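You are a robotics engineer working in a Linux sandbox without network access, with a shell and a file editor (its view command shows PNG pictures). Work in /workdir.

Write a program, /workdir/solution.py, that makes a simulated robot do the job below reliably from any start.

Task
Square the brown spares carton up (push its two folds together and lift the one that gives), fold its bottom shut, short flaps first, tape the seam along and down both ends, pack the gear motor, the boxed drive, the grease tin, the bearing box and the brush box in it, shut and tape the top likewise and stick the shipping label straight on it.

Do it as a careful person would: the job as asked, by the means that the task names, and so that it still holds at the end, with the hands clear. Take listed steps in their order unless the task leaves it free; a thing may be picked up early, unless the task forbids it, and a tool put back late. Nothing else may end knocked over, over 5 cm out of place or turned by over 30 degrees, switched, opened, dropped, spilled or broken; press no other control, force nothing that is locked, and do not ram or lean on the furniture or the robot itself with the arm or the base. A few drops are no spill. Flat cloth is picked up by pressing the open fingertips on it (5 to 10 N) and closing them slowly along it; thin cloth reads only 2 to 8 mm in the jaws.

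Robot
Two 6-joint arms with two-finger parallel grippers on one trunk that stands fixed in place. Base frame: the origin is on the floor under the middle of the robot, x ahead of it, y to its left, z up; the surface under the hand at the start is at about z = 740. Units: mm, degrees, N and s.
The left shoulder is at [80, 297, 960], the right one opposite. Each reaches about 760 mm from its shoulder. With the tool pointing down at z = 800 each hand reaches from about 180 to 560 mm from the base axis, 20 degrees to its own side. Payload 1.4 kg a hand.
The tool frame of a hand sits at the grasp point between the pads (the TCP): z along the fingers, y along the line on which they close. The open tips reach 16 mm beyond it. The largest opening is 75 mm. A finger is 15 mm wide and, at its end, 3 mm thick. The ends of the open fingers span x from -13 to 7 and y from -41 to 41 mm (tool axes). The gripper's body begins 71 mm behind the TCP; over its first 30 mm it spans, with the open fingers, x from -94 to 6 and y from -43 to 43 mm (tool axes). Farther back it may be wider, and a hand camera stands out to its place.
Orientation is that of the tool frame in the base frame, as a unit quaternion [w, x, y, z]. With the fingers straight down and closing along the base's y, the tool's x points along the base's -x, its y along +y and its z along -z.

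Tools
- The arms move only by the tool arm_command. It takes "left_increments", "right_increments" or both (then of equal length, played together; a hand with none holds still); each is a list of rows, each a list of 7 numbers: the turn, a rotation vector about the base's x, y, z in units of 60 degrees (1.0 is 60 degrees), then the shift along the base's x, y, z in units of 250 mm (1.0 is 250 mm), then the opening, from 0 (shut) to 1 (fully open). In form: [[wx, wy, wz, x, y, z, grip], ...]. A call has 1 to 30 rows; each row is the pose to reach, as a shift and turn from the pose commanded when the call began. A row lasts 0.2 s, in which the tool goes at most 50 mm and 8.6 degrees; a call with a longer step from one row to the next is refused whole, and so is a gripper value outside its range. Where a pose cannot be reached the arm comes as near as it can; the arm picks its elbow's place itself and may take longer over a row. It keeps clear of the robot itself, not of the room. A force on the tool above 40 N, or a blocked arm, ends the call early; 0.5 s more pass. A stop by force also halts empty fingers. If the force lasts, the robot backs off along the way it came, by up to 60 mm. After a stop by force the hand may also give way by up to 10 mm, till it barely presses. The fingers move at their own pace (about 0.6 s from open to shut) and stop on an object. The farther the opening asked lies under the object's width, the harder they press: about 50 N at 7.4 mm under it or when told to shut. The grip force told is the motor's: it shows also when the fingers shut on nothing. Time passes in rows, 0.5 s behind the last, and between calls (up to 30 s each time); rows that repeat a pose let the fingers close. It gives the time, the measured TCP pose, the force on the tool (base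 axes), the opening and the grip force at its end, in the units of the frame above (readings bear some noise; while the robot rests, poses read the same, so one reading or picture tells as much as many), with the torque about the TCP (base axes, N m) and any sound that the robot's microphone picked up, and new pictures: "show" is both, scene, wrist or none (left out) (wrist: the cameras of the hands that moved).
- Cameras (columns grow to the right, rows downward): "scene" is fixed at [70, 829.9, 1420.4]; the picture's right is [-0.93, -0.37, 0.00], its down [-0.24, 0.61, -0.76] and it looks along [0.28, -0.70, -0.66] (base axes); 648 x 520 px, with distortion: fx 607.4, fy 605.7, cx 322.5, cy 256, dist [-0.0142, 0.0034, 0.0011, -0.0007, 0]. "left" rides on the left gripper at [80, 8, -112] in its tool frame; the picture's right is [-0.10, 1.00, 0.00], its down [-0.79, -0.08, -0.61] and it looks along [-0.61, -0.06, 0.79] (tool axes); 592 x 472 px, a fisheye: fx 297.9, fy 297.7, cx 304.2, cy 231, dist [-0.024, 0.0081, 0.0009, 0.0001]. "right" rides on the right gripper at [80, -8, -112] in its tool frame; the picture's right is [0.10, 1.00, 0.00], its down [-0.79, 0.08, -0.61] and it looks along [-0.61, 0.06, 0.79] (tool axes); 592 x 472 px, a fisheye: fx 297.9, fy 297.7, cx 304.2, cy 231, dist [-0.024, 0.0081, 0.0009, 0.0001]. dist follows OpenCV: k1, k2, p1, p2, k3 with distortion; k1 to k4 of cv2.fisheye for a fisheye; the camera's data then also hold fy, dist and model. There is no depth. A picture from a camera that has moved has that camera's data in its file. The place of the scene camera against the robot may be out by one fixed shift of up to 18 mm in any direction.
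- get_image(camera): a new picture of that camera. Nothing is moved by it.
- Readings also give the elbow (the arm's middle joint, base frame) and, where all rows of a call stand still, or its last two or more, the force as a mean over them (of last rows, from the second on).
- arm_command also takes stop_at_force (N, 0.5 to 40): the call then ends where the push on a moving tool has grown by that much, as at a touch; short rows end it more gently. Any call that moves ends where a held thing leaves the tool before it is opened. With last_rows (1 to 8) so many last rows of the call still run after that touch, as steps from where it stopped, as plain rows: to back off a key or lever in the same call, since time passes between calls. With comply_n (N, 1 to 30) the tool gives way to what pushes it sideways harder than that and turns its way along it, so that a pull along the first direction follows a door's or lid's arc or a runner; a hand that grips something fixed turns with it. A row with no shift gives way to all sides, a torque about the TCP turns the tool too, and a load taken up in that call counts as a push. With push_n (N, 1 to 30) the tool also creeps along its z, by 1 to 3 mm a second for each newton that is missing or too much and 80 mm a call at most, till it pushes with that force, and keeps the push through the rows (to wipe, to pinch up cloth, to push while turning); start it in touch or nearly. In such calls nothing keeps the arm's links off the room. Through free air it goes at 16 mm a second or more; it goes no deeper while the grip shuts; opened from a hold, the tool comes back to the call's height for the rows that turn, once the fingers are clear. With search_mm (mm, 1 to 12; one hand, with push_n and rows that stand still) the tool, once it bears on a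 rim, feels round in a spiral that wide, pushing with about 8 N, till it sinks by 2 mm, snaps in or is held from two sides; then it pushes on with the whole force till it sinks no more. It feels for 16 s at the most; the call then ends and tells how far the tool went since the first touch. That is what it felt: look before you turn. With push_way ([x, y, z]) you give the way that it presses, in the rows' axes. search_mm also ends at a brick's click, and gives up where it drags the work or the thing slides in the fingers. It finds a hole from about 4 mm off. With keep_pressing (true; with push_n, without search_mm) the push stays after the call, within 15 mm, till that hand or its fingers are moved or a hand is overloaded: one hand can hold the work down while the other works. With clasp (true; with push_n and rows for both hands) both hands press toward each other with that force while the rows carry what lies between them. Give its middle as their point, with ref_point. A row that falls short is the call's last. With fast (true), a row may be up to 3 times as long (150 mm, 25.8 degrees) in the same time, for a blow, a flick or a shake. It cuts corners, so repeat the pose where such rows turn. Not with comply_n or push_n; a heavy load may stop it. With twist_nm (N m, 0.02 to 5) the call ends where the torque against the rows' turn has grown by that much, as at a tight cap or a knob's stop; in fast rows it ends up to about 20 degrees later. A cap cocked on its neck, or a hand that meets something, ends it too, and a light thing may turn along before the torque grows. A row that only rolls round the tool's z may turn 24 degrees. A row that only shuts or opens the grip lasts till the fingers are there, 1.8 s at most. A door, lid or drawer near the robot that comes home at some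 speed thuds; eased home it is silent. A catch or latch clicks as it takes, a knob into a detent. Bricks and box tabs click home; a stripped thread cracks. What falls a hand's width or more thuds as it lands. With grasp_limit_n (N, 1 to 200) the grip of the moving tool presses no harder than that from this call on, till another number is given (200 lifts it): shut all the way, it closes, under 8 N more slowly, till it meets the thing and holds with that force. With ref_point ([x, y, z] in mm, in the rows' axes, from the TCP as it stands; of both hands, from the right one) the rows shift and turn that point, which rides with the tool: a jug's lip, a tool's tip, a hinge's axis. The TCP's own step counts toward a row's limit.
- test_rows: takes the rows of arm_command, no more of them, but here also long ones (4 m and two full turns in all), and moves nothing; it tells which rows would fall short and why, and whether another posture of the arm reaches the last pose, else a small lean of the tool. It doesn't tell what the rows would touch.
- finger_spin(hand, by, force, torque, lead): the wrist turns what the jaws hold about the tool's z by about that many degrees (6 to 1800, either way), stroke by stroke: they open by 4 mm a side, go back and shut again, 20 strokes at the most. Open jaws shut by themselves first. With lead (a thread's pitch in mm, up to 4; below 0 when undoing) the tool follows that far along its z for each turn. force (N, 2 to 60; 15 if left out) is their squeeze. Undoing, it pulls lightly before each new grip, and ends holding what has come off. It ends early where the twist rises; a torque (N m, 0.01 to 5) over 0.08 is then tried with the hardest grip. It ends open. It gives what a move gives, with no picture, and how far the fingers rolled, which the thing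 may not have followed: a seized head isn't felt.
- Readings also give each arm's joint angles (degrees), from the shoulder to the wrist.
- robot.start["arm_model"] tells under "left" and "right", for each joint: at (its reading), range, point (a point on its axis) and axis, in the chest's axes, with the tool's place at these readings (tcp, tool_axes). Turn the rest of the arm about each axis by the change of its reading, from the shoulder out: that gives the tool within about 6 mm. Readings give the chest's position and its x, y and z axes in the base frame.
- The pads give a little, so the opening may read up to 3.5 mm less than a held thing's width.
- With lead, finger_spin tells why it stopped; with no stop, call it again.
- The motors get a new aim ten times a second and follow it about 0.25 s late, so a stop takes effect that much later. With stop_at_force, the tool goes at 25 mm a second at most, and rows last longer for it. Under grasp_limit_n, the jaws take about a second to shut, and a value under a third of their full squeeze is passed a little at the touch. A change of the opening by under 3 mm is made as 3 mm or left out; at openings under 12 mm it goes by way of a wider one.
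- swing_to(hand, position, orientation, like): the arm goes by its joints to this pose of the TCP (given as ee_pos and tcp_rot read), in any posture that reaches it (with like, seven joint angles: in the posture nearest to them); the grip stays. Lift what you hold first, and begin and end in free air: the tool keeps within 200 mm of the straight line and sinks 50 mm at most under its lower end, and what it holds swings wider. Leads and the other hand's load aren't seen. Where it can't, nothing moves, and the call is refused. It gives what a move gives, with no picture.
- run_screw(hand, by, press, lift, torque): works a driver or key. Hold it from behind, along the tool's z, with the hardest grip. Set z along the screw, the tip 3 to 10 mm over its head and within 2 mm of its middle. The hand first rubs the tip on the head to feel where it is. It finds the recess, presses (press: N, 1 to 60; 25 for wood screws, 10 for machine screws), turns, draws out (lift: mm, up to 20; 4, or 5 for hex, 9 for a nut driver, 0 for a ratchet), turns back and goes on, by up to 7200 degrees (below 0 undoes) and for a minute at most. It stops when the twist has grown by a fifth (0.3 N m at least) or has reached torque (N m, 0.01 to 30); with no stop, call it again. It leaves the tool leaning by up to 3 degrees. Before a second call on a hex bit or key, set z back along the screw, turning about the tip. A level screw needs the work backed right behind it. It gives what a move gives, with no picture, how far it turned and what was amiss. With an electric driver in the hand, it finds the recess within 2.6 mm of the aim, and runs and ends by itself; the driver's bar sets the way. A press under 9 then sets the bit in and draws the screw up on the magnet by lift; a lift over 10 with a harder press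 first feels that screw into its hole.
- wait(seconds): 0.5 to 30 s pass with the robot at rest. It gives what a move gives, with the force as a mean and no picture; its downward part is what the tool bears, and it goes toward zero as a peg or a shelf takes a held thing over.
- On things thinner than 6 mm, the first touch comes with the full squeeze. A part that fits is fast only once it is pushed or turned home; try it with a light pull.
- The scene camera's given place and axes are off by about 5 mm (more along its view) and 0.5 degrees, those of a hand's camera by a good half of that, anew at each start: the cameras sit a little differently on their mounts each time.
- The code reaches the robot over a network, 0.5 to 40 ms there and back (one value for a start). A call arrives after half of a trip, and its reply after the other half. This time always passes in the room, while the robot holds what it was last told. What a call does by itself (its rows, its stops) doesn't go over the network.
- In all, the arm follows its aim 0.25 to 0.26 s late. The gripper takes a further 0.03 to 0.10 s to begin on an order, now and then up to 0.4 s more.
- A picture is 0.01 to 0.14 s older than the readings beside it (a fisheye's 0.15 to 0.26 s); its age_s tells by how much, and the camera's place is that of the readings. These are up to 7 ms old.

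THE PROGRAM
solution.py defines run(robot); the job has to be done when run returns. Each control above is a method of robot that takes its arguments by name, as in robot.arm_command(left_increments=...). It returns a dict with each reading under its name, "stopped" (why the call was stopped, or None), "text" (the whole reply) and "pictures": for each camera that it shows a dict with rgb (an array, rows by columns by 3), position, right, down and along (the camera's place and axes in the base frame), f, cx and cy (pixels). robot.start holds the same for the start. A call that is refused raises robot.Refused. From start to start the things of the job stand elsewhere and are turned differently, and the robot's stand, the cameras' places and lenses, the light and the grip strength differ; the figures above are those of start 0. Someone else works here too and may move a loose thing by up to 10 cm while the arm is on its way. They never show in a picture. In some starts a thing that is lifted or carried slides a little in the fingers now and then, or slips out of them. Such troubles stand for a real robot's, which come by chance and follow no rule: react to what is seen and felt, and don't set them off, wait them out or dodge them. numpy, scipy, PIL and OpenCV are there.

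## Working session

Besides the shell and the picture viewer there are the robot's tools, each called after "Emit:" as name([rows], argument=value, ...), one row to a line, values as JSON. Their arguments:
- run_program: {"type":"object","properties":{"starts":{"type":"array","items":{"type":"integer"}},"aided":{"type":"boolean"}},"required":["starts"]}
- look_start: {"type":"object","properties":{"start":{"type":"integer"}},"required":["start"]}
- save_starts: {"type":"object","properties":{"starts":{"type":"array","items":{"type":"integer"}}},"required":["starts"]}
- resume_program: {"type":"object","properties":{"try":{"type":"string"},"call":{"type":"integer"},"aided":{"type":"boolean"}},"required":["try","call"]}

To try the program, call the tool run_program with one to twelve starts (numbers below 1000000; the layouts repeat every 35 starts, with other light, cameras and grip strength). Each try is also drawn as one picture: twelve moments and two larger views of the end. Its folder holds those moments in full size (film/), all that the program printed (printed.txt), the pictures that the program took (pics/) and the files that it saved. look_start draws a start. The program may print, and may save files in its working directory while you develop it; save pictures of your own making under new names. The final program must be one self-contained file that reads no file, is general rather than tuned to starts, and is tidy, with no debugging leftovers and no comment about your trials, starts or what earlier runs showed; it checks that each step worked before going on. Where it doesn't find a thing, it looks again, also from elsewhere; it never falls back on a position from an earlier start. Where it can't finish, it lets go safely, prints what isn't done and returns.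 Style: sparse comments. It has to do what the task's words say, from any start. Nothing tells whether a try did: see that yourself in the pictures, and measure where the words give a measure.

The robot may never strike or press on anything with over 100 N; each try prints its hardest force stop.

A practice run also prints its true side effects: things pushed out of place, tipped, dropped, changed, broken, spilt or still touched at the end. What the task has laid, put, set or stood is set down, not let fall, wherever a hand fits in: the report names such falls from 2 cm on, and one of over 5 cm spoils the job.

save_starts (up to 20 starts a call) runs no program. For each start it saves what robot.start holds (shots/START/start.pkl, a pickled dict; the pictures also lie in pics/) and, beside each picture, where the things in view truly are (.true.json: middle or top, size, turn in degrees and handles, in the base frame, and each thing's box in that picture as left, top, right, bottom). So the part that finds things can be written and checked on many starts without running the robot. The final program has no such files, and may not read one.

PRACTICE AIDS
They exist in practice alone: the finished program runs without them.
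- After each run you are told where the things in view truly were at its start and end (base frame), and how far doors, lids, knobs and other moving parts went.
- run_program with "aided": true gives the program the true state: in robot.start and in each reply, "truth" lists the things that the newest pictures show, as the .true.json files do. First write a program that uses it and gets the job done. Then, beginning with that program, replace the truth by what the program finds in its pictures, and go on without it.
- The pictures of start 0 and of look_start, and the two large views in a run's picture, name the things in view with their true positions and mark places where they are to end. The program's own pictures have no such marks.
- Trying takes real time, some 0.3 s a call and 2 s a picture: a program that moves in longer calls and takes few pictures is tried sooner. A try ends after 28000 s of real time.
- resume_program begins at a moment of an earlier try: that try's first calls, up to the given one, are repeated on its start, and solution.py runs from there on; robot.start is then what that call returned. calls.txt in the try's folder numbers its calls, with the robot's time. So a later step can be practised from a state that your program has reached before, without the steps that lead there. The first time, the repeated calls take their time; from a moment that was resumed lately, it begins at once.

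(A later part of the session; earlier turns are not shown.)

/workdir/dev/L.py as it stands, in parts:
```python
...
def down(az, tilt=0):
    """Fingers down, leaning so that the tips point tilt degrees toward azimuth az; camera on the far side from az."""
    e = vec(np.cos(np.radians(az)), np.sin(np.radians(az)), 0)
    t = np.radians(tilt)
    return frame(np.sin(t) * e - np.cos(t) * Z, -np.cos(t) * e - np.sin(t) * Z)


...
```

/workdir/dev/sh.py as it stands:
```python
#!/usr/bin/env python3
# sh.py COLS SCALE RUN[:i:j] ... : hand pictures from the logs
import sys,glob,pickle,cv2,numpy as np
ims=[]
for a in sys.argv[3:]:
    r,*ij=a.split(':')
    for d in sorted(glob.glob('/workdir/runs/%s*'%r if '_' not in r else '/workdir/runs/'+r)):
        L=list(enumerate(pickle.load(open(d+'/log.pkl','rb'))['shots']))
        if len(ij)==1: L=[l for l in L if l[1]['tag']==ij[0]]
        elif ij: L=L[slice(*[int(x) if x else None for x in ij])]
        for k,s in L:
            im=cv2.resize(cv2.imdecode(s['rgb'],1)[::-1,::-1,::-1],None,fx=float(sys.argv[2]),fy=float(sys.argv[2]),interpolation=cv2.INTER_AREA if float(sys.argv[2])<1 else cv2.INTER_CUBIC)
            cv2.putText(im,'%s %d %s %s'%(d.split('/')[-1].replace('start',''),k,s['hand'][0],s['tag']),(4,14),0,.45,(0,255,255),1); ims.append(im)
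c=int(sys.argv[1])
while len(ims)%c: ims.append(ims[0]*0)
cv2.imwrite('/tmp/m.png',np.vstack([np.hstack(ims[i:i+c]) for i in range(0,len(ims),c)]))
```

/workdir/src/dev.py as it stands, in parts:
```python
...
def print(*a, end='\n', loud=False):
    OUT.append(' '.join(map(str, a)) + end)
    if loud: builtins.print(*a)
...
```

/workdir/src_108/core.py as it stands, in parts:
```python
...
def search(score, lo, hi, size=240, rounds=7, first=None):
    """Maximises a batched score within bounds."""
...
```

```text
truly, at the start (base frame, mm): brown spares carton middle [435.0, 80.0, 742.0], turned -90.0 degrees; gear motor middle [316.0, -451.0, 760.0], turned -117.0 degrees; brown spares carton inside top [390.0, 80.0, 823.0], turned -90.0 degrees; boxed drive middle [319.0, 286.0, 756.0], turned 107.0 degrees; grease tin middle [477.0, -477.0, 760.0], turned 160.0 degrees; bearing box middle [383.0, 430.0, 754.0], turned 29.0 degrees; brush box middle [633.0, 106.0, 751.0], turned -129.0 degrees; shipping label middle [555.0, 295.0, 815.0], turned -90.0 degrees; brown spares carton left bottom flap middle [348.0, 115.0, 748.0], turned to 0.0 degrees (shut 90.0, open 0.0); red tape gun middle [459.0, -296.0, 769.0], turned 10.0 degrees; brown spares carton front bottom flap middle [344.0, 80.0, 742.0], turned to 0.0 degrees (shut 90.0, open 0.0); brown spares carton left wall middle [435.0, 115.0, 748.0], turned to 2.0 degrees (shut 90.0, open 0.0); brown spares carton left top flap middle [522.0, 115.0, 748.0], turned to 0.0 degrees (shut 90.0, open 0.0); brown spares carton back bottom flap middle [344.0, -80.0, 751.0], turned to 0.0 degrees (shut 90.0, open 0.0); brown spares carton front top flap middle [526.0, 80.0, 742.0], turned to 0.0 degrees (shut 90.0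, open 0.0); brown spares carton back wall middle [435.0, -80.0, 751.0], turned to 178.0 degrees (shut 90.0, open 0.0)
truly, at the end (base frame, mm): brown spares carton middle [437.0, 70.0, 792.0], turned -27.0 degrees; shipping label middle [418.0, 16.0, 845.0], turned -118.0 degrees; brown spares carton back top flap middle [383.0, -40.0, 843.0], turned to 90.2 degrees (shut 90.0, open 0.0); brown spares carton left top flap middle [333.0, 33.0, 839.0], turned to 90.0 degrees (shut 90.0, open 0.0); brown spares carton back wall middle [364.0, -76.0, 792.0], turned to 91.0 degrees (shut 90.0, open 0.0); red tape gun middle [464.0, -293.0, 769.0], turned 11.0 degrees; brown spares carton left wall middle [297.0, 51.0, 792.0], turned to 89.0 degrees (shut 90.0, open 0.0); brown spares carton front top flap middle [418.0, 34.0, 843.0], turned to 90.3 degrees (shut 90.0, open 0.0); brown spares carton right top flap middle [468.0, -38.0, 839.0], turned to 90.0 degrees (shut 90.0, open 0.0); label feeder middle [581.0, 295.0, 777.0], turned -90.0 degrees; brown spares carton right wall middle [504.0, -57.0, 792.0], turned to 89.0 degrees (shut 90.0, open 0.0)
truly, parts that move: brown spares carton left bottom flap turns from 90 (shut) to 0 (open) degrees: 0 at the start, 0 to 143.7 on the way, 89.7 at the end; brown spares carton front bottom flap turns from 90 (shut) to 0 (open) degrees: 0 at the start, -6.1 to 90.3 on the way, 90 at the end; brown spares carton left wall turns from 90 (shut) to 0 (open) degrees: 2 at the start, 2 to 135 on the way, 89 at the end; brown spares carton left top flap turns from 90 (shut) to 0 (open) degrees: 0 at the start, -73.4 to 127.9 on the way, 90 at the end; brown spares carton back bottom flap turns from 90 (shut) to 0 (open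) degrees: 0 at the start, -4.2 to 90.3 on the way, 90 at the end; brown spares carton front top flap turns from 90 (shut) to 0 (open) degrees: 0 at the start, -0.5 to 90.3 on the way, 90.3 at the end; brown spares carton back wall turns from 90 (shut) to 0 (open) degrees: 178 at the start, 45 to 178 on the way, 91 at the end; brown spares carton right bottom flap turns from 90 (shut) to 0 (open) degrees: -0 at the start, -0 to 142.9 on the way, 89.7 at the end

start 33: the program ran to its end; ended at 1255 s after 633 calls; force stops 0; side effects: none; picture: runs/110_start33/film.png
truly, at the start (base frame, mm): brown spares carton middle [513.0, -16.0, 742.0], turned -105.0 degrees; gear motor middle [513.0, -511.0, 760.0], turned 74.0 degrees; brown spares carton inside top [470.0, -4.0, 823.0], turned -105.0 degrees; boxed drive middle [564.0, 284.0, 756.0], turned -159.0 degrees; grease tin middle [665.0, -492.0, 760.0], turned -134.0 degrees; bearing box middle [472.0, 215.0, 754.0], turned 128.0 degrees; brush box middle [449.0, 301.0, 751.0], turned 34.0 degrees; shipping label middle [665.0, 259.0, 815.0], turned -88.0 degrees; brown spares carton right bottom flap middle [377.0, -181.0, 745.0], turned to -0.0 degrees (shut 90.0, open 0.0); brown spares carton right wall middle [461.0, -204.0, 745.0], turned to 2.0 degrees (shut 90.0, open 0.0); brown spares carton back bottom flap middle [382.0, -146.0, 751.0], turned to 0.0 degrees (shut 90.0, open 0.0); brown spares carton back wall middle [470.0, -170.0, 751.0], turned to 178.0 degrees (shut 90.0, open 0.0); red tape gun middle [616.0, -340.0, 769.0], turned 12.0 degrees
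truly, at the end (base frame, mm): brown spares carton middle [482.0, 61.0, 792.0], turned -30.0 degrees; shipping label middle [462.0, 17.0, 845.0], turned -120.0 degrees; brown spares carton left top flap middle [375.0, 28.0, 839.0], turned to 90.0 degrees (shut 90.0, open 0.0); brown spares carton left wall middle [340.0, 48.0, 792.0], turned to 89.9 degrees (shut 90.0, open 0.0); brown spares carton back top flap middle [421.0, -45.0, 843.0], turned to 90.2 degrees (shut 90.0, open 0.0); brown spares carton back wall middle [401.0, -81.0, 792.0], turned to 90.1 degrees (shut 90.0, open 0.0); brown spares carton front top flap middle [462.0, 26.0, 843.0], turned to 90.3 degrees (shut 90.0, open 0.0); brown spares carton right top flap middle [507.0, -48.0, 839.0], turned to 90.0 degrees (shut 90.0, open 0.0); brown spares carton right wall middle [543.0, -68.0, 792.0], turned to 89.9 degrees (shut 90.0, open 0.0)
truly, parts that move: brown spares carton right bottom flap turns from 90 (shut) to 0 (open) degrees: -0 at the start, -0 to 144.8 on the way, 89.7 at the end; brown spares carton right wall turns from 90 (shut) to 0 (open) degrees: 2 at the start, 2 to 135 on the way, 89.9 at the end; brown spares carton back bottom flap turns from 90 (shut) to 0 (open) degrees: 0 at the start, -3.6 to 90.3 on the way, 90 at the end; brown spares carton back wall turns from 90 (shut) to 0 (open) degrees: 178 at the start, 45 to 178 on the way, 90.1 at the end; brown spares carton back top flap turns from 90 (shut) to 0 (open) degrees: 0 at the start, -8.7 to 90.3 on the way, 90.2 at the end; brown spares carton left bottom flap turns from 90 (shut) to 0 (open) degrees: 0 at the start, 0 to 142.9 on the way, 89.7 at the end; brown spares carton front bottom flap turns from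 90 (shut) to 0 (open) degrees: 0 at the start, -2.2 to 90.3 on the way, 90 at the end; brown spares carton left wall turns from 90 (shut) to 0 (open) degrees: 2 at the start, 2 to 135 on the way, 89.9 at the end
AGAIN t=444 pack the gear motor the fingers have met something ['pack:1880', 'carry:1844']
AGAIN t=470 pack the gear motor the fingers have met something ['pack:1880', 'carry:1844']
AGAIN t=494 pack the gear motor the fingers have met something ['pack:1880', 'carry:1844']

start 34: the program ran to its end; ended at 953 s after 495 calls; force stops 0; side effects: none; picture: runs/110_start34/film.png
truly, at the start (base frame, mm): brown spares carton middle [535.0, 180.0, 742.0], turned -90.0 degrees; gear motor middle [421.0, -355.0, 760.0], turned 143.0 degrees; brown spares carton inside top [490.0, 180.0, 823.0], turned -90.0 degrees; boxed drive middle [409.0, 507.0, 756.0], turned 177.0 degrees; grease tin middle [645.0, -342.0, 760.0], turned 39.0 degrees; bearing box middle [560.0, 350.0, 754.0], turned 101.0 degrees; brush box middle [389.0, 387.0, 751.0], turned -148.0 degrees; shipping label middle [655.0, 395.0, 815.0], turned -90.0 degrees; brown spares carton back bottom flap middle [444.0, 20.0, 751.0], turned to 0.0 degrees (shut 90.0, open 0.0); brown spares carton right bottom flap middle [448.0, -15.0, 745.0], turned to -0.0 degrees (shut 90.0, open 0.0); brown spares carton back wall middle [535.0, 20.0, 751.0], turned to 178.0 degrees (shut 90.0, open 0.0); brown spares carton front bottom flap middle [444.0, 180.0, 742.0], turned to 0.0 degrees (shut 90.0, open 0.0); brown spares carton left bottom flap middle [448.0, 215.0, 748.0], turned to 0.0 degrees (shut 90.0, open 0.0); red tape gun middle [559.0, -196.0, 769.0], turned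 10.0 degrees; brown spares carton left wall middle [535.0, 215.0, 748.0], turned to 2.0 degrees (shut 90.0, open 0.0); brown spares carton back top flap middle [626.0, 20.0, 751.0], turned to 0.0 degrees (shut 90.0, open 0.0)
truly, at the end (base frame, mm): brown spares carton middle [479.0, 72.0, 792.0], turned -28.0 degrees; shipping label middle [460.0, 27.0, 845.0], turned -117.0 degrees; brown spares carton left top flap middle [374.0, 35.0, 839.0], turned to 90.0 degrees (shut 90.0, open 0.0); brown spares carton left wall middle [338.0, 54.0, 792.0], turned to 89.8 degrees (shut 90.0, open 0.0); brown spares carton back top flap middle [422.0, -37.0, 843.0], turned to 90.2 degrees (shut 90.0, open 0.0); brown spares carton back wall middle [403.0, -73.0, 792.0], turned to 90.2 degrees (shut 90.0, open 0.0); brown spares carton front top flap middle [460.0, 36.0, 843.0], turned to 90.3 degrees (shut 90.0, open 0.0); brown spares carton right top flap middle [508.0, -37.0, 839.0], turned to 90.0 degrees (shut 90.0, open 0.0); red tape gun middle [572.0, -188.0, 769.0], turned 13.0 degrees
truly, parts that move: brown spares carton back bottom flap turns from 90 (shut) to 0 (open) degrees: 0 at the start, -3 to 90.3 on the way, 90 at the end; brown spares carton right bottom flap turns from 90 (shut) to 0 (open) degrees: -0 at the start, -0.1 to 144.3 on the way, 89.7 at the end; brown spares carton back wall turns from 90 (shut) to 0 (open) degrees: 178 at the start, 45 to 178 on the way, 90.2 at the end; brown spares carton front bottom flap turns from 90 (shut) to 0 (open) degrees: 0 at the start, -2.6 to 90.3 on the way, 90 at the end; brown spares carton left bottom flap turns from 90 (shut) to 0 (open) degrees: 0 at the start, 0 to 143.5 on the way, 89.7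 at the end; brown spares carton left wall turns from 90 (shut) to 0 (open) degrees: 2 at the start, 2 to 135 on the way, 89.8 at the end; brown spares carton back top flap turns from 90 (shut) to 0 (open) degrees: 0 at the start, -8 to 90.3 on the way, 90.2 at the end; brown spares carton left top flap turns from 90 (shut) to 0 (open) degrees: 0 at the start, -72.9 to 126.5 on the way, 90 at the end
```

```bash
cd /workdir; f() { sed -e 's/fit [a-z ]*carton [0-9.]*;//' | cut -c1-210; }; echo == 26; sed -n 1,16p runs/110_start26/log.txt | f; awk '/^\[13\]/{p=1} /^\[14\]/{p=0} p' runs/110_start26/log.txt | f;  awk '/^\[19\]/{p=1} p' runs/110_start26/log.txt | f
```

```text
== 26
[0] look round t=0
  corner [ 344. -548.] flat(-7,-7,-1) tape(-12,-7,0) labe(-4,-8,-2) boxe(-3,-4,-2) bear(-2,-1,-1) brus(0,-1,0) grea(-15,-6,0) gear(-17,0,0)
[1] lay the gun ready t=5
  grip 20.0 0.0 32.9
  park [ 420.1 -487.5   48.3] 60.0
  spot moved [0. 3.] 0 tape(-12,-3,0)
  ~ gripped gun in hand: centre [9.6 3.1 5. ] handle [9.3 2.7 5.6] 21.8 54.7
   >> 21 stopped in row 1 (right hand): the held thing left the tool; the commanded pose is now the measured one
AGAIN t=23 lay the gun ready stopped in row 1 (right hand): the held thing left the tool; the commanded pose is now the measured one ['turn_gun:1479', 'put_gun:1442', 'travel:970']
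      seen moved [2. 5.] 0 flat(-6,-2,-1) sh0 [] | c[533. 145. 738.] az23 tip78 lean63 w[2.0] 
  spot moved [14. -5.] 12 tape(-11,-12,-1)
  grip 20.0 0.0 26.2
  park [ 415.  -500.9   46.4] 60.0
  spot moved [0. 3.] 1 tape(-11,-10,0)
  ~ gripped gun in hand: centre [12.5  5.1  4.8] handle [12.5  4.3  5.1] 21.8 55.1
  spot moved [-5. -8.] 0 tape(-19,-14,-1)
[13] pack the grease tin t=520
  plan right -11.1 [6.8 5.  3.9 8.2 6.1] [-16.3  -0.6   8.    0.2  -0.4   8.6   3.4   0.2  -0.   29.8  21.5   0.9]
    find grease tin 0.34 0.08 0.00;  UNSPOTTED moved [0. 0.] 0 grea(-15,-6,0)
AGAIN t=530 pack the grease tin the grease tin is not where it was ['pack:1880', 'carry:1840', 'confirm:1067']
      seen moved [0. 1.] 0 cart(1,-9,-1) sh-0 [-37.   0. -36.  -0.] | c[451.  71. 792.] az92 tip180 lean-0 w[90.4] lt=-35 rb=89 rt=-35
     boxed drive [25. 55. 23.] 4.0 plan [30. 57.] {'tilt': 0}
    find grease tin 0.97 0.30 0.00;  spot moved [  2. -21.] 0 grea(-13,-27,0)
  plan right -12.2 [5.3 5.  4.2 6.3 6. ] [-19.4  -0.8   8.   -2.   -0.5  11.3   3.5   0.1   0.   21.8  24.3   1.1]
    find grease tin 0.95 0.08 0.00;  UNSPOTTED moved [0. 0.] 0 grea(-13,-27,0)
AGAIN t=551 pack the grease tin the grease tin is not where it was ['pack:1880', 'carry:1840', 'confirm:1067']
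      seen moved [ 1. -1.] 0 cart(1,-10,-1) sh-0 [-38.   0. -36.   0.] | c[451.  71. 792.] az92 tip180 lean-0 w[90.4] lt=-35 rb=89 rt=-35
     boxed drive [25. 55. 23.] 4.0 plan [30. 56.] {'tilt': 0}
  spot moved [4. 2.] 0 grea(-9,-25,0)
  plan right -13.0 [5.6 5.1 2.7 8.  7.1] [-18.4  -0.9   5.9   0.7  -0.6  11.2   3.9   0.2  -0.   28.9  24.9   0. ]
  room [0. 0. 0.] 5.0 5.0
  relay 9.0 0 [349.6   3.   -2.8]
  spot moved [-1.  3.] 0 grea(-10,-23,0)
  trail [-0.1 -0.6 -2.5] [ 1.4  0.5 -1.4]
  spot moved [1. 1.] 0 grea(-9,-22,0)
  trail [-0.1 -0.6 -2.5] [-0.1  2.2 -3.1]
  lifted 48.3 [0.7 0.7 3.6]
  down [-0.9 -0.6  1.1]
  plan right -11.4 [38.2  4.9  4.9 10.8  5.5] [ 0.8 -0.   7.7 -0.1 -0.9 -5.8  4.   0.1 -0.1 25.5 24.4  7.3]
    find grease tin 0.96 0.18 0.00;  spot moved [ 7. -4.] 0 grea(-9,-14,0)
  trail [ 0.3  1.1 -0.4] [-1.2 -1.2 -2.6]
    find grease tin 0.93 0.10 0.00;  UNSPOTTED moved [0. 0.] 0 grea(-9,-14,0)
  trail [ 0.3  1.1 -0.4] [-1.3 -0.8 -2.8]
  lifted 49.0 [-2.2 -0.5 -4.7]
  down [ 1.6 -2.1  1.2]
      seen moved [0. 0.] 0 cart(2,-10,-2) sh-0 [-37.  -1. -39.   0.] | c[451.  71. 792.] az92 tip180 lean0 w[90.4] lb=89 lt=-35 rt=-35
     grease tin [-26. -74.  27.] -113.0 plan [-28. -74.] {'tilt': 0}
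[19] tape the top t=826
  spot moved [-4. -8.] -1 tape(-24,-25,-2)
  ~ gripped gun in hand: centre [34.4  0.3  0.5] handle [34.6 -1.5  0.8] 21.8 55.2
  ~ held c[452.  68. 792.] az-20 tip180 lean0 w[90.4] bb=90 bt=89 ft=90 lt=90 rb=89 rt=90 l[ 76. -47.  58.] r[ -8.  -1. -16.]
   >> 852 stopped in row 24 (right hand): the held thing left the tool; the commanded pose is now the measured one
AGAIN t=853 tape the top stopped in row 24 (right hand): the held thing left the tool; the commanded pose is now the measured one ['tape:1518', 'travel:970', 'travel:437']
      seen moved [ 5. -2.] 0 cart(3,-10,-1) sh0 [89. 53. 88. 53.] | c[457.  67. 792.] az-20 tip180 lean-0 w[90.4] bb=90 bt=52 ft=52 lt=87 rb=89 rt=87
    find tape gun 0.20 0.29 0.19;  UNSPOTTED moved [0. 0.] 0 tape(-39,-59,10)
    find tape gun 0.18 0.30 0.08;  UNSPOTTED moved [0. 0.] 0 tape(-39,-59,10)
    find tape gun 0.30 0.31 0.42;  UNSPOTTED moved [0. 0.] 0 tape(-39,-59,10)
AGAIN t=873 tape the top the tape gun is not to be found ['look_again:1908']
      seen moved [-3. -0.] 0 cart(1,-10,-1) sh0 [90. 54. 87. 56.] | c[457.  67. 792.] az-20 tip180 lean-0 w[90.4] bb=90 bt=52 ft=52 lt=87 rb=89 rt=87
    find tape gun 0.15 0.25 0.10;  UNSPOTTED moved [0. 0.] 0 tape(-48,-63,4)
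    find tape gun 0.19 0.27 0.08;  UNSPOTTED moved [0. 0.] 0 tape(-48,-63,4)
    find tape gun 0.20 0.35 0.27;  UNSPOTTED moved [0. 0.] 0 tape(-48,-63,4)
AGAIN t=892 tape the top the tape gun is not to be found ['look_again:1908']
FAILED tape the top out of patience ['attempt:1925', 'note:2038']
offsets [ 2.1 -0.2  0.3 -1.6  2.3  0.6  0.8  0.4 -0.2] [-1.5  0.7 -0.5  2.4  1.7 -1.  -0.5  1.8 -0.1]
wall {'arm_command': 1128, 'get_image': 183, 'swing_to': 5, 'wait': 123} cpu 78
```

```bash
cd /workdir; f() { sed -e 's/fit [a-z ]*carton [0-9.]*;//' -e 's/ | c\[.*//' | cut -c1-200; }; echo == 18; awk '/^\[14\]/{p=1} /^\[15\]/{p=0} p' runs/110_start18/log.txt | f; echo == 33; grep -E "^\[" runs/110_start33/log.txt | tr '\n' ' '; awk '/^\[11\]/{p=1} /^\[12\]/{p=0} p' runs/110_start33/log.txt | f; echo == 31;  awk '/^\[12\]/{p=1} /^\[13\]/{p=0} p' runs/110_start31/log.txt | f | head -12
```

```text
== 18
[14] pack the bearing box t=525
  plan left -11.0 [ 3.2 20.7  8.8 18.7  4.4] [-25.    0.    6.1  -3.2   1.3  13.3  -5.9   0.2  -0.1  31.1 -24.2   4.5]
  spot moved [ 9. 13.] 5 bear(-4,20,-1)
  trail [ 0.9 -0.2 -1.2] [ -0.9   5.7 -15.4]
AGAIN t=535 pack the bearing box the fingers have met something ['pack:1880', 'carry:1844']
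      seen moved [-3.  2.] 0 cart(3,5,1) sh1 [-38.   0. -36.  -2.]
     grease tin [-25. -66.  27.] 159.0 plan [-28. -67.] {'tilt': 0}
  spot moved [-6. 13.] 2 bear(-10,33,2)
  plan left -8.0 [ 5.6 10.7 10.  23.4  5.2] [-25.   -0.2   7.1  -6.8   1.6  10.4  -5.9   0.2  -0.4  29.6 -13.9   7.9]
  spot moved [  6. -13.] -1 bear(-4,20,1)
  trail [-0.7  3.3 -1. ] [  0.6   2.5 -17.5]
AGAIN t=556 pack the bearing box the fingers have met something ['pack:1880', 'carry:1844']
      seen moved [5. 0.] 0 cart(7,6,1) sh1 [-39.  -0. -36.  -2.]
     grease tin [-25. -66.  27.] 159.0 plan [-25. -68.] {'tilt': 0}
  spot moved [-4.  7.] 0 bear(-8,27,1)
  plan left -12.0 [ 3.6 17.6  7.1 11.1  4.5] [-10.1  -0.    4.8   7.7   9.2  -1.8  -3.3   0.3  -0.1  19.1 -17.5   8. ]
  spot moved [-3. -5.] -1 bear(-11,21,1)
  trail [-0.1  0.9 -1.2] [1.3 0.6 1.4]
  spot moved [ 5. -6.] 0 bear(-6,16,1)
  trail [-0.1  0.9 -1.2] [  2.2   1.9 -18.3]
AGAIN t=581 pack the bearing box the fingers have met something ['pack:1880', 'carry:1844']
      seen moved [-0. -1.] 0 cart(7,5,1) sh1 [-38.  -0. -36.  -2.]
     grease tin [-25. -66.  27.] 159.0 plan [-30. -69.] {'tilt': 0}
  spot moved [-4. 10.] 0 bear(-11,26,1)
  plan left -10.3 [ 5.2 10.8  7.9 21.   5.2] [-25.    0.    3.   -5.5   1.5  12.9  -7.5   0.1  -0.4  26.  -12.1   7.1]
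  spot moved [  3. -10.] -1 bear(-8,16,0)
  trail [ 0.1  1.2 -1.6] [ -1.3   2.2 -15.9]
AGAIN t=601 pack the bearing box the fingers have met something ['pack:1880', 'carry:1844']
      seen moved [0. 0.] 0 cart(7,5,1) sh1 [-38.  -0. -36.  -1.]
     grease tin [-25. -66.  27.] 159.0 plan [-29. -68.] {'tilt': 0}
  spot moved [2. 8.] 1 bear(-6,24,1)
  plan left -12.1 [ 2.9 19.2  8.1 25.   3.4] [-10.    0.1   5.   -4.4   1.5   1.5  -6.    0.3  -0.4  30.4 -16.4   5.9]
  room [0. 0. 0.] 5.0 5.0
  relay 8.8 0 [346.2  26.8   0.9]
  spot moved [ 6. -9.] -1 bear(0,15,0)
  trail [-1.5 -0.9 -2.4] [ 2.  -2.  -2.2]
  spot moved [ 2. -3.] -1 bear(2,12,-1)
  trail [-1.5 -0.9 -2.4] [ 0.8 -3.7 -3.2]
  lifted 41.8 [-1.7 -1.6 -8.1]
  down [-0.3 -0.3  0.9]
  plan left -8.8 [38.7 21.5  9.1 15.3  3.3] [-11.7   0.1   6.9   5.8   1.5   0.4  -5.3   0.2  -0.   22.5 -22.9   7.6]
  spot moved [-9. -2.] 1 bear(-7,9,2)
  trail [ 0.4 -0.3 -0.1] [-0.  -1.9 -3.4]
  spot moved [ 1. -2.] -1 bear(-6,8,1)
  trail [ 0.4 -0.3 -0.1] [ 1.5 -2.4 -2. ]
  lifted 41.8 [-0.8 -0.5 -4. ]
  down [ 6.5 -0.1 23.8]
      seen moved [0. 1.] 0 cart(8,6,1) sh1 [-38.  -0. -36.  -1.]
     bearing box [-24.  73.  32.] -78.0 plan [-29.  78.] {'tilt': 52}
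== 33
[0] look round t=0 [1] lay the gun ready t=5 [2] square the carton t=31 [3] stand the carton up t=104 [4] fold the short bottom flaps t=128 [5] start a long bottom flap t=155 [6] fold the long bottom flaps t=216 [7] tape the bottom t=242 [8] lay the carton down t=349 [9] set the carton upright t=370 [10] spread the short flaps t=394 [11] pack the gear motor t=430 [12] pack the boxed drive t=541 [13] pack the grease tin t=578 [14] pack the bearing box t=633 [15] pack the brush box t=688 [16] fold the short top flaps t=718 [17] start a long top flap t=959 [18] fold the long top flaps t=1022 [19] tape the top t=1051 [20] stick the label on t=1156 [21] rub the label down t=1190 [22] put the gun back t=1230 [23] clear the hands t=1252 [11] pack the gear motor t=430
  plan right -4.6 [  6.8   8.6  11.1   9.7 960. ] [  5.3   0.6  -4.3   4.2   2.   -6.4 -10.6  -0.1   0.1   5.8   1.8   0. ]
  spot moved [ 1. -6.] 4 gear(0,8,1)
  trail [ 0.9 -1.4 -3. ] [ 2.1 -1.8  1. ]
  spot moved [ 6. -0.] 0 gear(6,8,1)
  trail [ 0.9 -1.4 -3. ] [ -7.4   5.4 -22.6]
AGAIN t=444 pack the gear motor the fingers have met something ['pack:1880', 'carry:1844']
      seen moved [ 0. -3.] 0 cart(0,9,2) sh0 [-37.  -0. -37.  -1.]
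  spot moved [-5. -6.] 0 gear(1,2,2)
  plan right -4.7 [  6.   22.2  11.    6.8 960. ] [ 6.5  0.8 -7.8  2.3  5.5 -6.6 -7.4 -0.   0.  20.2  7.2  0. ]
  spot moved [3. 6.] -1 gear(4,8,1)
  trail [ 0.7 -1.3 -1.9] [ 1.3  0.9 -3.5]
    find gear motor 0.92 0.00 0.40;  spot moved [4. 2.] 0 gear(8,10,1)
  trail [ 0.7 -1.3 -1.9] [  1.5   3.4 -23.9]
AGAIN t=470 pack the gear motor the fingers have met something ['pack:1880', 'carry:1844']
      seen moved [ 0. -0.] 0 cart(0,9,2) sh0 [-38.  -0. -37.  -0.]
  spot moved [-6. -8.] 3 gear(1,2,3)
  plan right -4.7 [  6.3  21.9  11.    7.5 960. ] [ 6.6  0.9 -8.   2.8  4.8 -6.5 -7.4 -0.1  0.1 21.2  9.7  0.1]
  spot moved [2. 6.] -2 gear(3,8,2)
  trail [ 1.7 -0.9 -1.2] [ 2.5  0.2 -0.8]
  spot moved [4. 2.] -1 gear(7,10,1)
  trail [ 1.7 -0.9 -1.2] [ -6.3   5.6 -24. ]
AGAIN t=494 pack the gear motor the fingers have met something ['pack:1880', 'carry:1844']
      seen moved [ 1. -0.] 0 cart(1,8,2) sh0 [-38.  -0. -37.  -1.]
  spot moved [-8. -9.] 2 gear(-1,0,3)
  plan right -4.7 [  6.   21.7  11.1   7.5 960. ] [ 6.2  0.7 -8.   2.8  4.7 -6.9 -7.5 -0.   0.1 22.   8.2  0.1]
  spot moved [0. 6.] -1 gear(-1,6,1)
  trail [-1.8 -0.3 -3.8] [ 2.5  2.6 -0. ]
  spot moved [14. -1.] 0 gear(13,5,2)
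  trail [-1.8 -0.3 -3.8] [ -3.7   3.9 -15.1]
  lifted 37.8 [ -4.2  -0.1 -14.4]
  down [-7.3 -1.  -5.9]
      seen moved [ 1. -1.] 0 cart(2,8,2) sh0 [-38.  -0. -37.  -2.]
     gear motor [15. -9. 26.] -177.0 plan [ 34. -55.] {'tilt': 3}
== 31
[12] pack the boxed drive t=450
  plan left -12.9 [ 6.3  7.2 10.  23.3  6.8] [ 19.5   1.   -8.   -7.4   0.  -16.    9.6  -0.1  -0.4  33.2  17.5   7.7]
  spot moved [12. -8.] -3 boxe(-7,2,-1)
  trail [ 0.7  1.1 -0.8] [ -8.5  -8.  -16.4]
AGAIN t=461 pack the boxed drive the fingers have met something ['pack:1880', 'carry:1844']
      seen moved [-4.  3.] 0 cart(-18,-3,0) sh0 [-37.   0. -37.  -0.]
     gear motor [ 29. -58.  27.] 5.0 plan [ 37. -54.] {'tilt': 0}
    find boxed drive 0.47 0.73 0.92;  spot moved [ 2. -3.] 2 boxe(-3,0,-2)
  plan left -21.0 [ 0.4 21.1  5.5 10.3  6.5] [ 20.    0.9  -7.9  -7.6  -0.5 -16.    6.5   0.   -0.3  29.4   5.7   7.1]
  room [0. 0. 0.] 5.0 5.0
  relay 8.2 0 [330.    8.    0.2]
  spot moved [-2.  0.] 0 boxe(-5,0,-1)
```

```bash
cd /workdir; python3 dev/sh.py 3 1 110_start26:-6:999 2>&1 | tail -2; for a in "110_start18 14" "110_start33 11" "110_start31 12"; do echo "== $a"; python3 dev/replay.py $a 2>&1 | cut -c1-190 | grep -v -E " look to| rest to|trail" | head -6; done; f() { sed -e 's/fit [a-z ]*carton [0-9.]*;//' | cut -c1-220; }; awk '/^\[15\]/{p=1} /^\[17\]/{p=0} p' runs/110_start33/log.txt | f
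```

```text
== 110_start18 14
pack the bearing box
  plan left -11.0 [ 3.2 20.7  8.8 18.7  4.4] [-25.    0.    6.1  -3.2   1.3  13.3  -5.9   0.2  -0.1  31.1 -24.2   4.5]
     l carry to [557. 475. 832.] room 7 [(20, 'label ', 1, 'row 17/18', 'ball', -63), (24, 'label ', 0, 'row 17/18', 'ball', -60)]
     l carry to [561. 493. 794.] room 5 [(-1, 'label ', 1, 'row 4/5', 'ball', -59), (14, 'label ', 0, 'row 2/5', 'ball', -60)]
     l carry to [563. 506. 765.] room 3 [(2, 'label ', 1, 'row 0/4', 'ball', -59), (11, 'bearin', 0, 'row 1/4', 'ball', -71)]
     l track to [563. 506. 765.] room 3 [(8, 'label ', 1, 'row 0/1', 'ball', -34), (11, 'bearin', 0, 'row 0/1', 'ball', -68)]
== 110_start33 11
pack the gear motor
  plan right -4.6 [  6.8   8.6  11.1   9.7 960. ] [  5.3   0.6  -4.3   4.2   2.   -6.4 -10.6  -0.1   0.1   5.8   1.8   0. ]
     r carry to [ 482. -484.  815.] room 0 [(20, 'gear m', 0, 'row 18/19', 'ball', -56), (38, 'tape g', 1, 'row 18/19', 'ball', -53)]
     r carry to [ 520. -500.  810.] room 0 [(18, 'gear m', 0, 'row 4/5', 'ball', -55), (38, 'tape g', 1, 'row 0/5', 'ball', -52)]
     r carry to [ 523. -501.  778.] room 3 [(11, 'gear m', 0, 'row 1/4', 'ball', -55), (35, 'tape g', 2, 'row 3/4', 'ball', -48)]
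     r track to [ 523. -501.  778.] room 4 [(11, 'gear m', 0, 'row 0/1', 'ball', -56), (35, 'tape g', 2, 'row 0/1', 'ball', -48)]
== 110_start31 12
pack the boxed drive
  plan left -12.9 [ 6.3  7.2 10.  23.3  6.8] [ 19.5   1.   -8.   -7.4   0.  -16.    9.6  -0.1  -0.4  33.2  17.5   7.7]
     l carry to [583. 460. 840.] room 6 [(43, 'label ', 0, 'row 14/15', 'ball', -56), (47, 'label ', 1, 'row 13/15', 'ball', -55)]
     l carry to [597. 458. 799.] room 3 [(16, 'boxed ', 0, 'row 4/5', 'ball', -55), (23, 'label ', 0, 'row 4/5', 'ball', -51)]
     l carry to [563. 443. 719.] room 0 [(-7, 'boxed ', 0, 'row 9/10', 'ball', -61), (-7, 'label ', 0, 'row 9/10', 'ball', -45)]
     l track to [563. 443. 719.] room 0 [(-7, 'boxed ', 0, 'row 0/1', 'ball', -61), (-7, 'label ', 0, 'row 0/1', 'ball', -45)]
[15] pack the brush box t=688
  plan left -2.8 [32.8 10.9 11.1 29.2  5. ] [ -2.9  -0.    2.1   2.2   1.9  -0.2  -6.9   0.2   0.1  24.2 -10.2   1.5]
  spot moved [5. 3.] -1 brus(-14,16,2)
  trail [-1.1 -0.6 -1.6] [-1.1 -0.6 -2. ]
  spot moved [1. 0.] 0 brus(-13,16,1)
  trail [-1.1 -0.6 -1.6] [-1.1  0.1 -2.9]
  lifted 35.0 [-1.2  0.9 -5.5]
  down [ 8.2  1.1 34.5]
      seen moved [ 1. -1.] 0 cart(2,11,2) sh0 [-35.  -0. -37.  -4.] | c[429.  -8. 792.] az89 tip180 lean0 w[90.0] lt=-33 rb=89 rt=-35
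     brush box [-43.   4.  22.] 179.0 plan [-32.   2.] {'tilt': 90}
[16] fold the short top flaps t=718
  fork [24.6  1.6  1.6] 13.0
  ~ over c[430.  -8. 792.] az89 tip180 lean0 w[89.9] bb=90 lb=89 lt=109 rb=89 rt=128 l[ 15. -63.  41.] r[-1. 15.  6.]
      seen moved [-0.  1.] 0 cart(2,10,2) sh0 [67. -0. 80. -2.] | c[430.  -7. 792.] az89 tip180 lean0 w[89.9] lb=89 lt=65 rb=89 rt=77
  fork [27.7  0.3  0.3] 12.9
  ~ over c[430.  -7. 792.] az89 tip180 lean0 w[89.9] bb=90 lb=89 lt=110 rb=89 rt=128 l[  6. -40.  46.] r[ 6. 11. 11.]
      seen moved [-0. -0.] 0 cart(1,10,2) sh0 [67. -0. 80. -2.] | c[430.  -7. 792.] az89 tip180 lean-0 w[89.9] lb=89 lt=66 rb=89 rt=77
  fork [27.8  0.5  0.3] 12.9
  ~ over c[430.  -7. 792.] az89 tip180 lean0 w[89.9] bb=90 lb=89 lt=110 rb=89 rt=128 l[  9. -39.  43.] r[ 7. 10. 11.]
      seen moved [1. 1.] 0 cart(2,11,2) sh0 [68. -1. 80. -2.] | c[430.  -7. 792.] az89 tip180 lean0 w[89.9] lb=89 lt=66 rb=89 rt=77
  fork [28.1 -0.   0. ] 12.9
  ~ over c[430.  -6. 792.] az89 tip180 lean0 w[89.9] bb=90 lb=89 lt=111 rb=89 rt=128 l[  3. -37.  41.] r[3. 9. 9.]
      seen moved [-1.  1.] 0 cart(1,11,2) sh0 [68. -0. 80. -2.] | c[430.  -7. 792.] az88 tip180 lean0 w[89.9] lb=89 lt=66 rb=89 rt=77
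  fork [27.9  0.3  0.2] 12.9
  ~ over c[430.  -6. 792.] az89 tip180 lean0 w[89.8] bb=90 fb=90 lb=89 lt=136 rb=89 rt=127 l[  4. -24.  24.] r[ 7. 10.  9.]
      seen moved [ 1. -1.] 0 cart(2,10,2) sh0 [76. -0. 80. -2.] | c[430.  -6. 792.] az89 tip180 lean0 w[89.8] lb=89 lt=75 rb=89 rt=77
```

View /tmp/m.png

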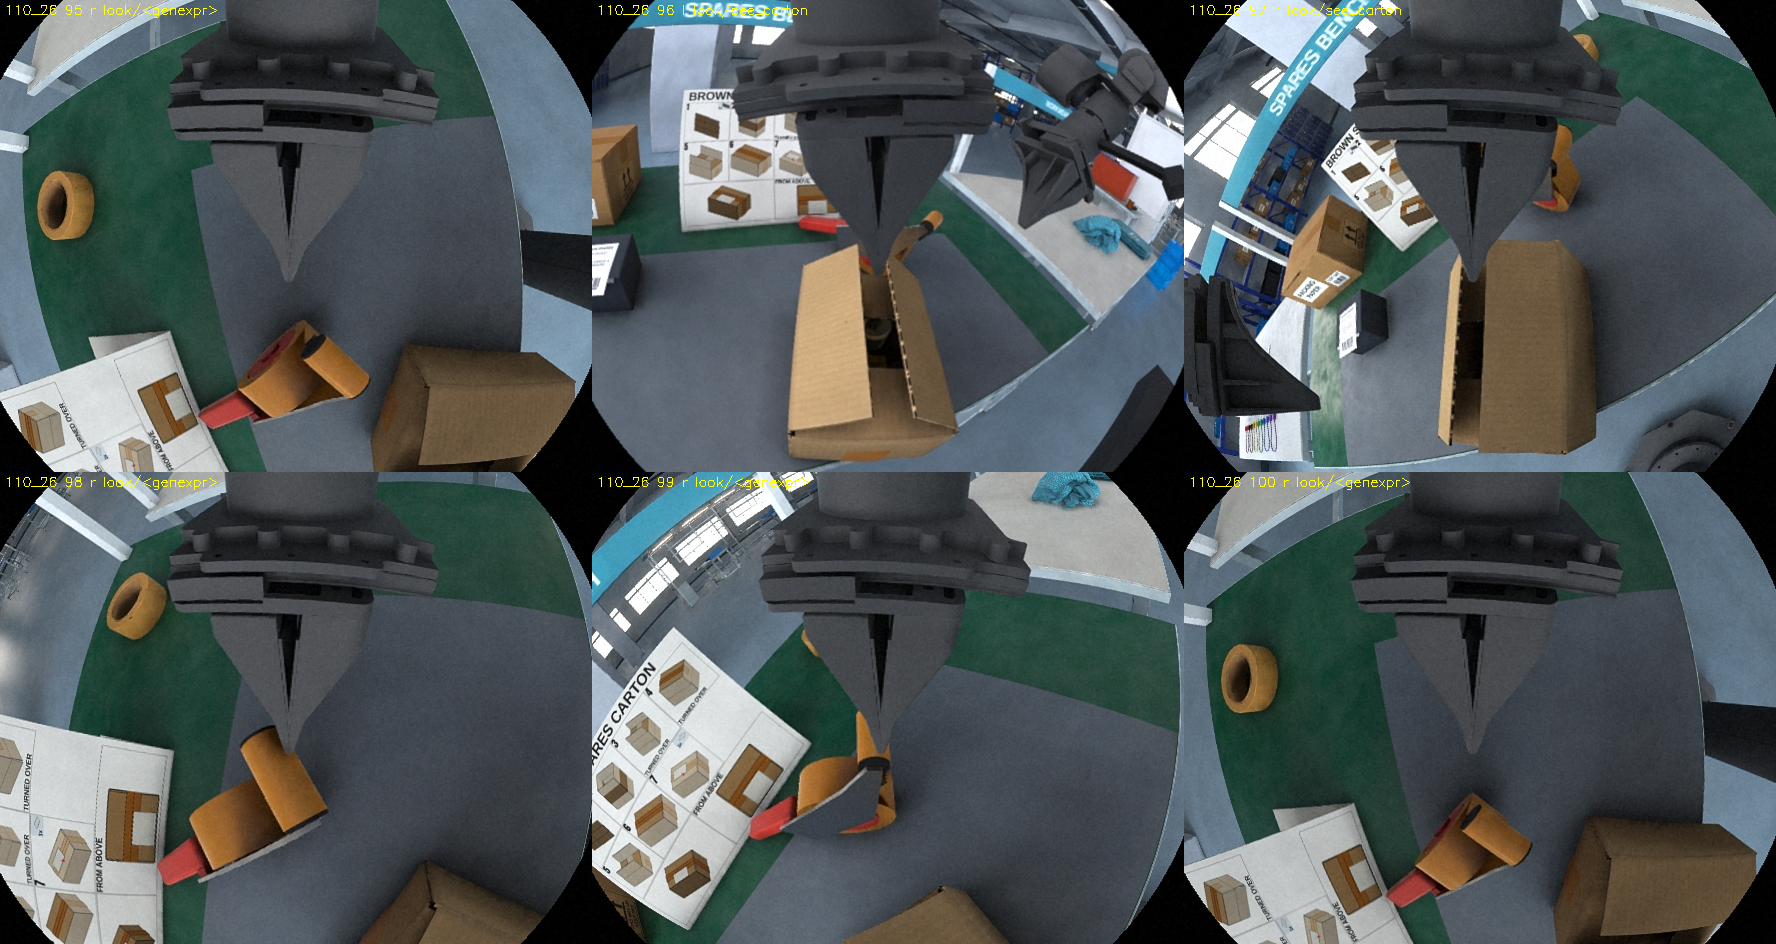

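```bash
cd /workdir; python3 - <<'EOF'
import glob,re
for d in sorted(glob.glob('runs/108_*'))+sorted(glob.glob('runs/110_*')):
    try: L=open(d+'/log.txt').read().split('\n')
    except: continue
    out=[];down=None;step=''
    for l in L:
        if l.startswith('['): step=l; done=False
        m=re.match(r'  down \[(.*)\]',l)
        if m: down=[float(x) for x in m[1].split()]
        m=re.match(r'     ([a-z ]+) \[(.*?)\] (\S+) plan \[(.*?)\] (.*)',l)
        if m and m[1] in step:
            a=[float(x) for x in m[2].split()]; b=[float(x) for x in m[4].split()]; t=re.search(r'\d+',m[5])
            out.append('%s dz%3.0f e(%3.0f,%3.0f) z%2.0f t%-2s'%(m[1][:3],down[2],a[0]-b[0],a[1]-b[1],a[2],t[0] if t else '?'))
    print(d[5:].replace('start',''),' | '.join(out))
EOF
```

```text
108_15 gea dz -1 e(-10,  9) z27 t0  | box dz  2 e( -4, -7) z23 t0  | gre dz  0 e(  4, 10) z27 t0  | bea dz  5 e(  3, -6) z21 t0  | bru dz  5 e(  5,  3) z15 t0 
108_16 gea dz -3 e(-15, -3) z27 t0  | box dz -2 e( -3, -5) z23 t0  | gre dz 11 e(  7,  3) z27 t0  | bea dz  4 e(  5, -7) z21 t0  | bru dz 20 e( 10,  4) z15 t0 
108_17 gea dz -7 e(-12, -6) z27 t0  | box dz -1 e(  0, -4) z23 t0  | gre dz 26 e( -3,  6) z32 t88 | bea dz -0 e(  2,-10) z21 t0  | bru dz -1 e(  1, -1) z15 t0 
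108_18 gea dz -4 e(-12, -5) z27 t0  | box dz  2 e( -3,-10) z23 t0  | bea dz  5 e(  3, -9) z21 t0  | bru dz  1 e(  2, -1) z15 t0 
108_19 gea dz -3 e(-12,  8) z27 t0  | box dz  2 e( -8, -9) z23 t0  | gre dz  2 e(  1,  2) z27 t0  | bea dz  8 e(  3, -7) z21 t0  | bru dz  0 e(  3,  8) z15 t0 
108_22 gea dz -5 e(-13, -4) z27 t0  | box dz -0 e( -5, -6) z23 t0  | gre dz -0 e(  2,  3) z27 t0  | bea dz  1 e(  0, -7) z21 t0  | bru dz  2 e(  1,  2) z15 t0 
108_24 gea dz -4 e(-13, 15) z27 t0  | box dz -1 e( -2,  4) z23 t0  | gre dz  2 e(  3, 12) z27 t0  | bea dz  2 e(  3,-11) z21 t0  | bru dz  1 e(  4,  3) z15 t0 
108_25 gea dz -5 e(-11,  2) z27 t0  | box dz -1 e( -6, -1) z23 t0  | gre dz  2 e(  3,  5) z27 t0 
108_26 gea dz  2 e(-15, 13) z27 t0  | box dz -1 e( -4,  4) z23 t0  | gre dz -1 e(  0, -4) z27 t0 
108_27 gea dz -3 e( -8, -2) z27 t0  | box dz  0 e( -3, -1) z23 t0  | gre dz  1 e(  2,  3) z27 t0  | bea dz  3 e(  6, -5) z21 t0  | bru dz  3 e(  4,  1) z15 t0 
108_28 
108_29 gea dz -4 e(-12, 14) z27 t0  | box dz  2 e( -2, -2) z23 t0  | gre dz  1 e(  4,  3) z27 t0  | bea dz  2 e(  6,-10) z21 t0  | bru dz  4 e(  5, -3) z15 t0 
110_18 gea dz -5 e(-12, -8) z27 t0  | box dz  1 e( -7, -6) z23 t0  | gre dz  2 e(  4,  4) z27 t0  | bea dz 24 e(  5, -5) z32 t52 | bru dz 26 e(  4, -6) z15 t0 
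110_22 gea dz -6 e(-11, -2) z27 t0  | box dz -2 e(-10, -4) z23 t0  | gre dz -1 e(  2, -1) z27 t0  | bea dz 22 e(-11,-12) z28 t90 | bru dz  8 e(  3,-35) z18 t7 
110_24 gea dz -9 e(-10, 12) z27 t0  | box dz -1 e( -3, -8) z23 t0  | gre dz  2 e(  5,  9) z27 t0  | bea dz  2 e(  1,-13) z21 t0  | bru dz 16 e(  5, -6) z15 t0 
110_25 gea dz -2 e(-14,  1) z27 t0  | box dz  0 e( -3, -2) z23 t0  | gre dz 23 e(-19, 26) z32 t88 | bea dz 18 e(  4,-14) z21 t0  | bru dz 24 e(-13,-17) z32 t90
110_26 gea dz -3 e(-13, -2) z27 t0  | box dz -2 e( -5,  1) z23 t0  | gre dz  1 e(  2,  0) z27 t0  | bea dz -0 e(  4, -5) z21 t0  | bru dz  1 e(  3, -2) z15 t0 
110_28 gea dz -4 e(-14,  9) z27 t0  | box dz  0 e( -5, -2) z23 t0  | gre dz  1 e(  0,  7) z27 t0  | bea dz -1 e(  3, -6) z21 t0  | bru dz  1 e(  3,  3) z15 t0 
110_30 gea dz -2 e(-16, 44) z26 t4  | box dz 18 e(  0, -2) z44 t32 | gre dz 13 e(  5, -1) z27 t0  | bea dz  2 e( -1, -1) z21 t0  | bru dz 29 e(  9, -4) z15 t0 
110_31 gea dz -1 e( -8, -4) z27 t0  | box dz  2 e(-12,  3) z23 t0  | gre dz  2 e(  6,  5) z27 t0  | bea dz  7 e(  4, -5) z21 t0  | bru dz  4 e(  4,  2) z15 t0 
110_32 gea dz -4 e( -8, -8) z27 t0  | box dz  2 e( -5,-11) z23 t0  | gre dz  9 e( 12,  2) z27 t0  | bea dz  4 e(  4, -7) z21 t0  | bru dz 19 e(  7,  4) z24 t45
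110_33 gea dz -6 e(-19, 46) z26 t3  | box dz 22 e(  6,  1) z44 t33 | gre dz  9 e(  0,  9) z27 t0  | bea dz  0 e(  3, -8) z21 t0  | bru dz 34 e(-11,  2) z22 t90
110_34 gea dz -2 e(-12,  9) z27 t0  | box dz  0 e( -5, -8) z23 t0  | gre dz  1 e(  5,  8) z27 t0  | bea dz -0 e(  3, -3) z21 t0  | bru dz  3 e(  2, -6) z15 t0 
110_4 gea dz -2 e(-10, 11) z27 t0  | box dz 12 e(  0, -6) z23 t0  | gre dz  1 e(  4, -2) z27 t0  | bea dz  1 e(  4, -7) z21 t0  | bru dz 19 e( 10, -5) z15 t0 
```

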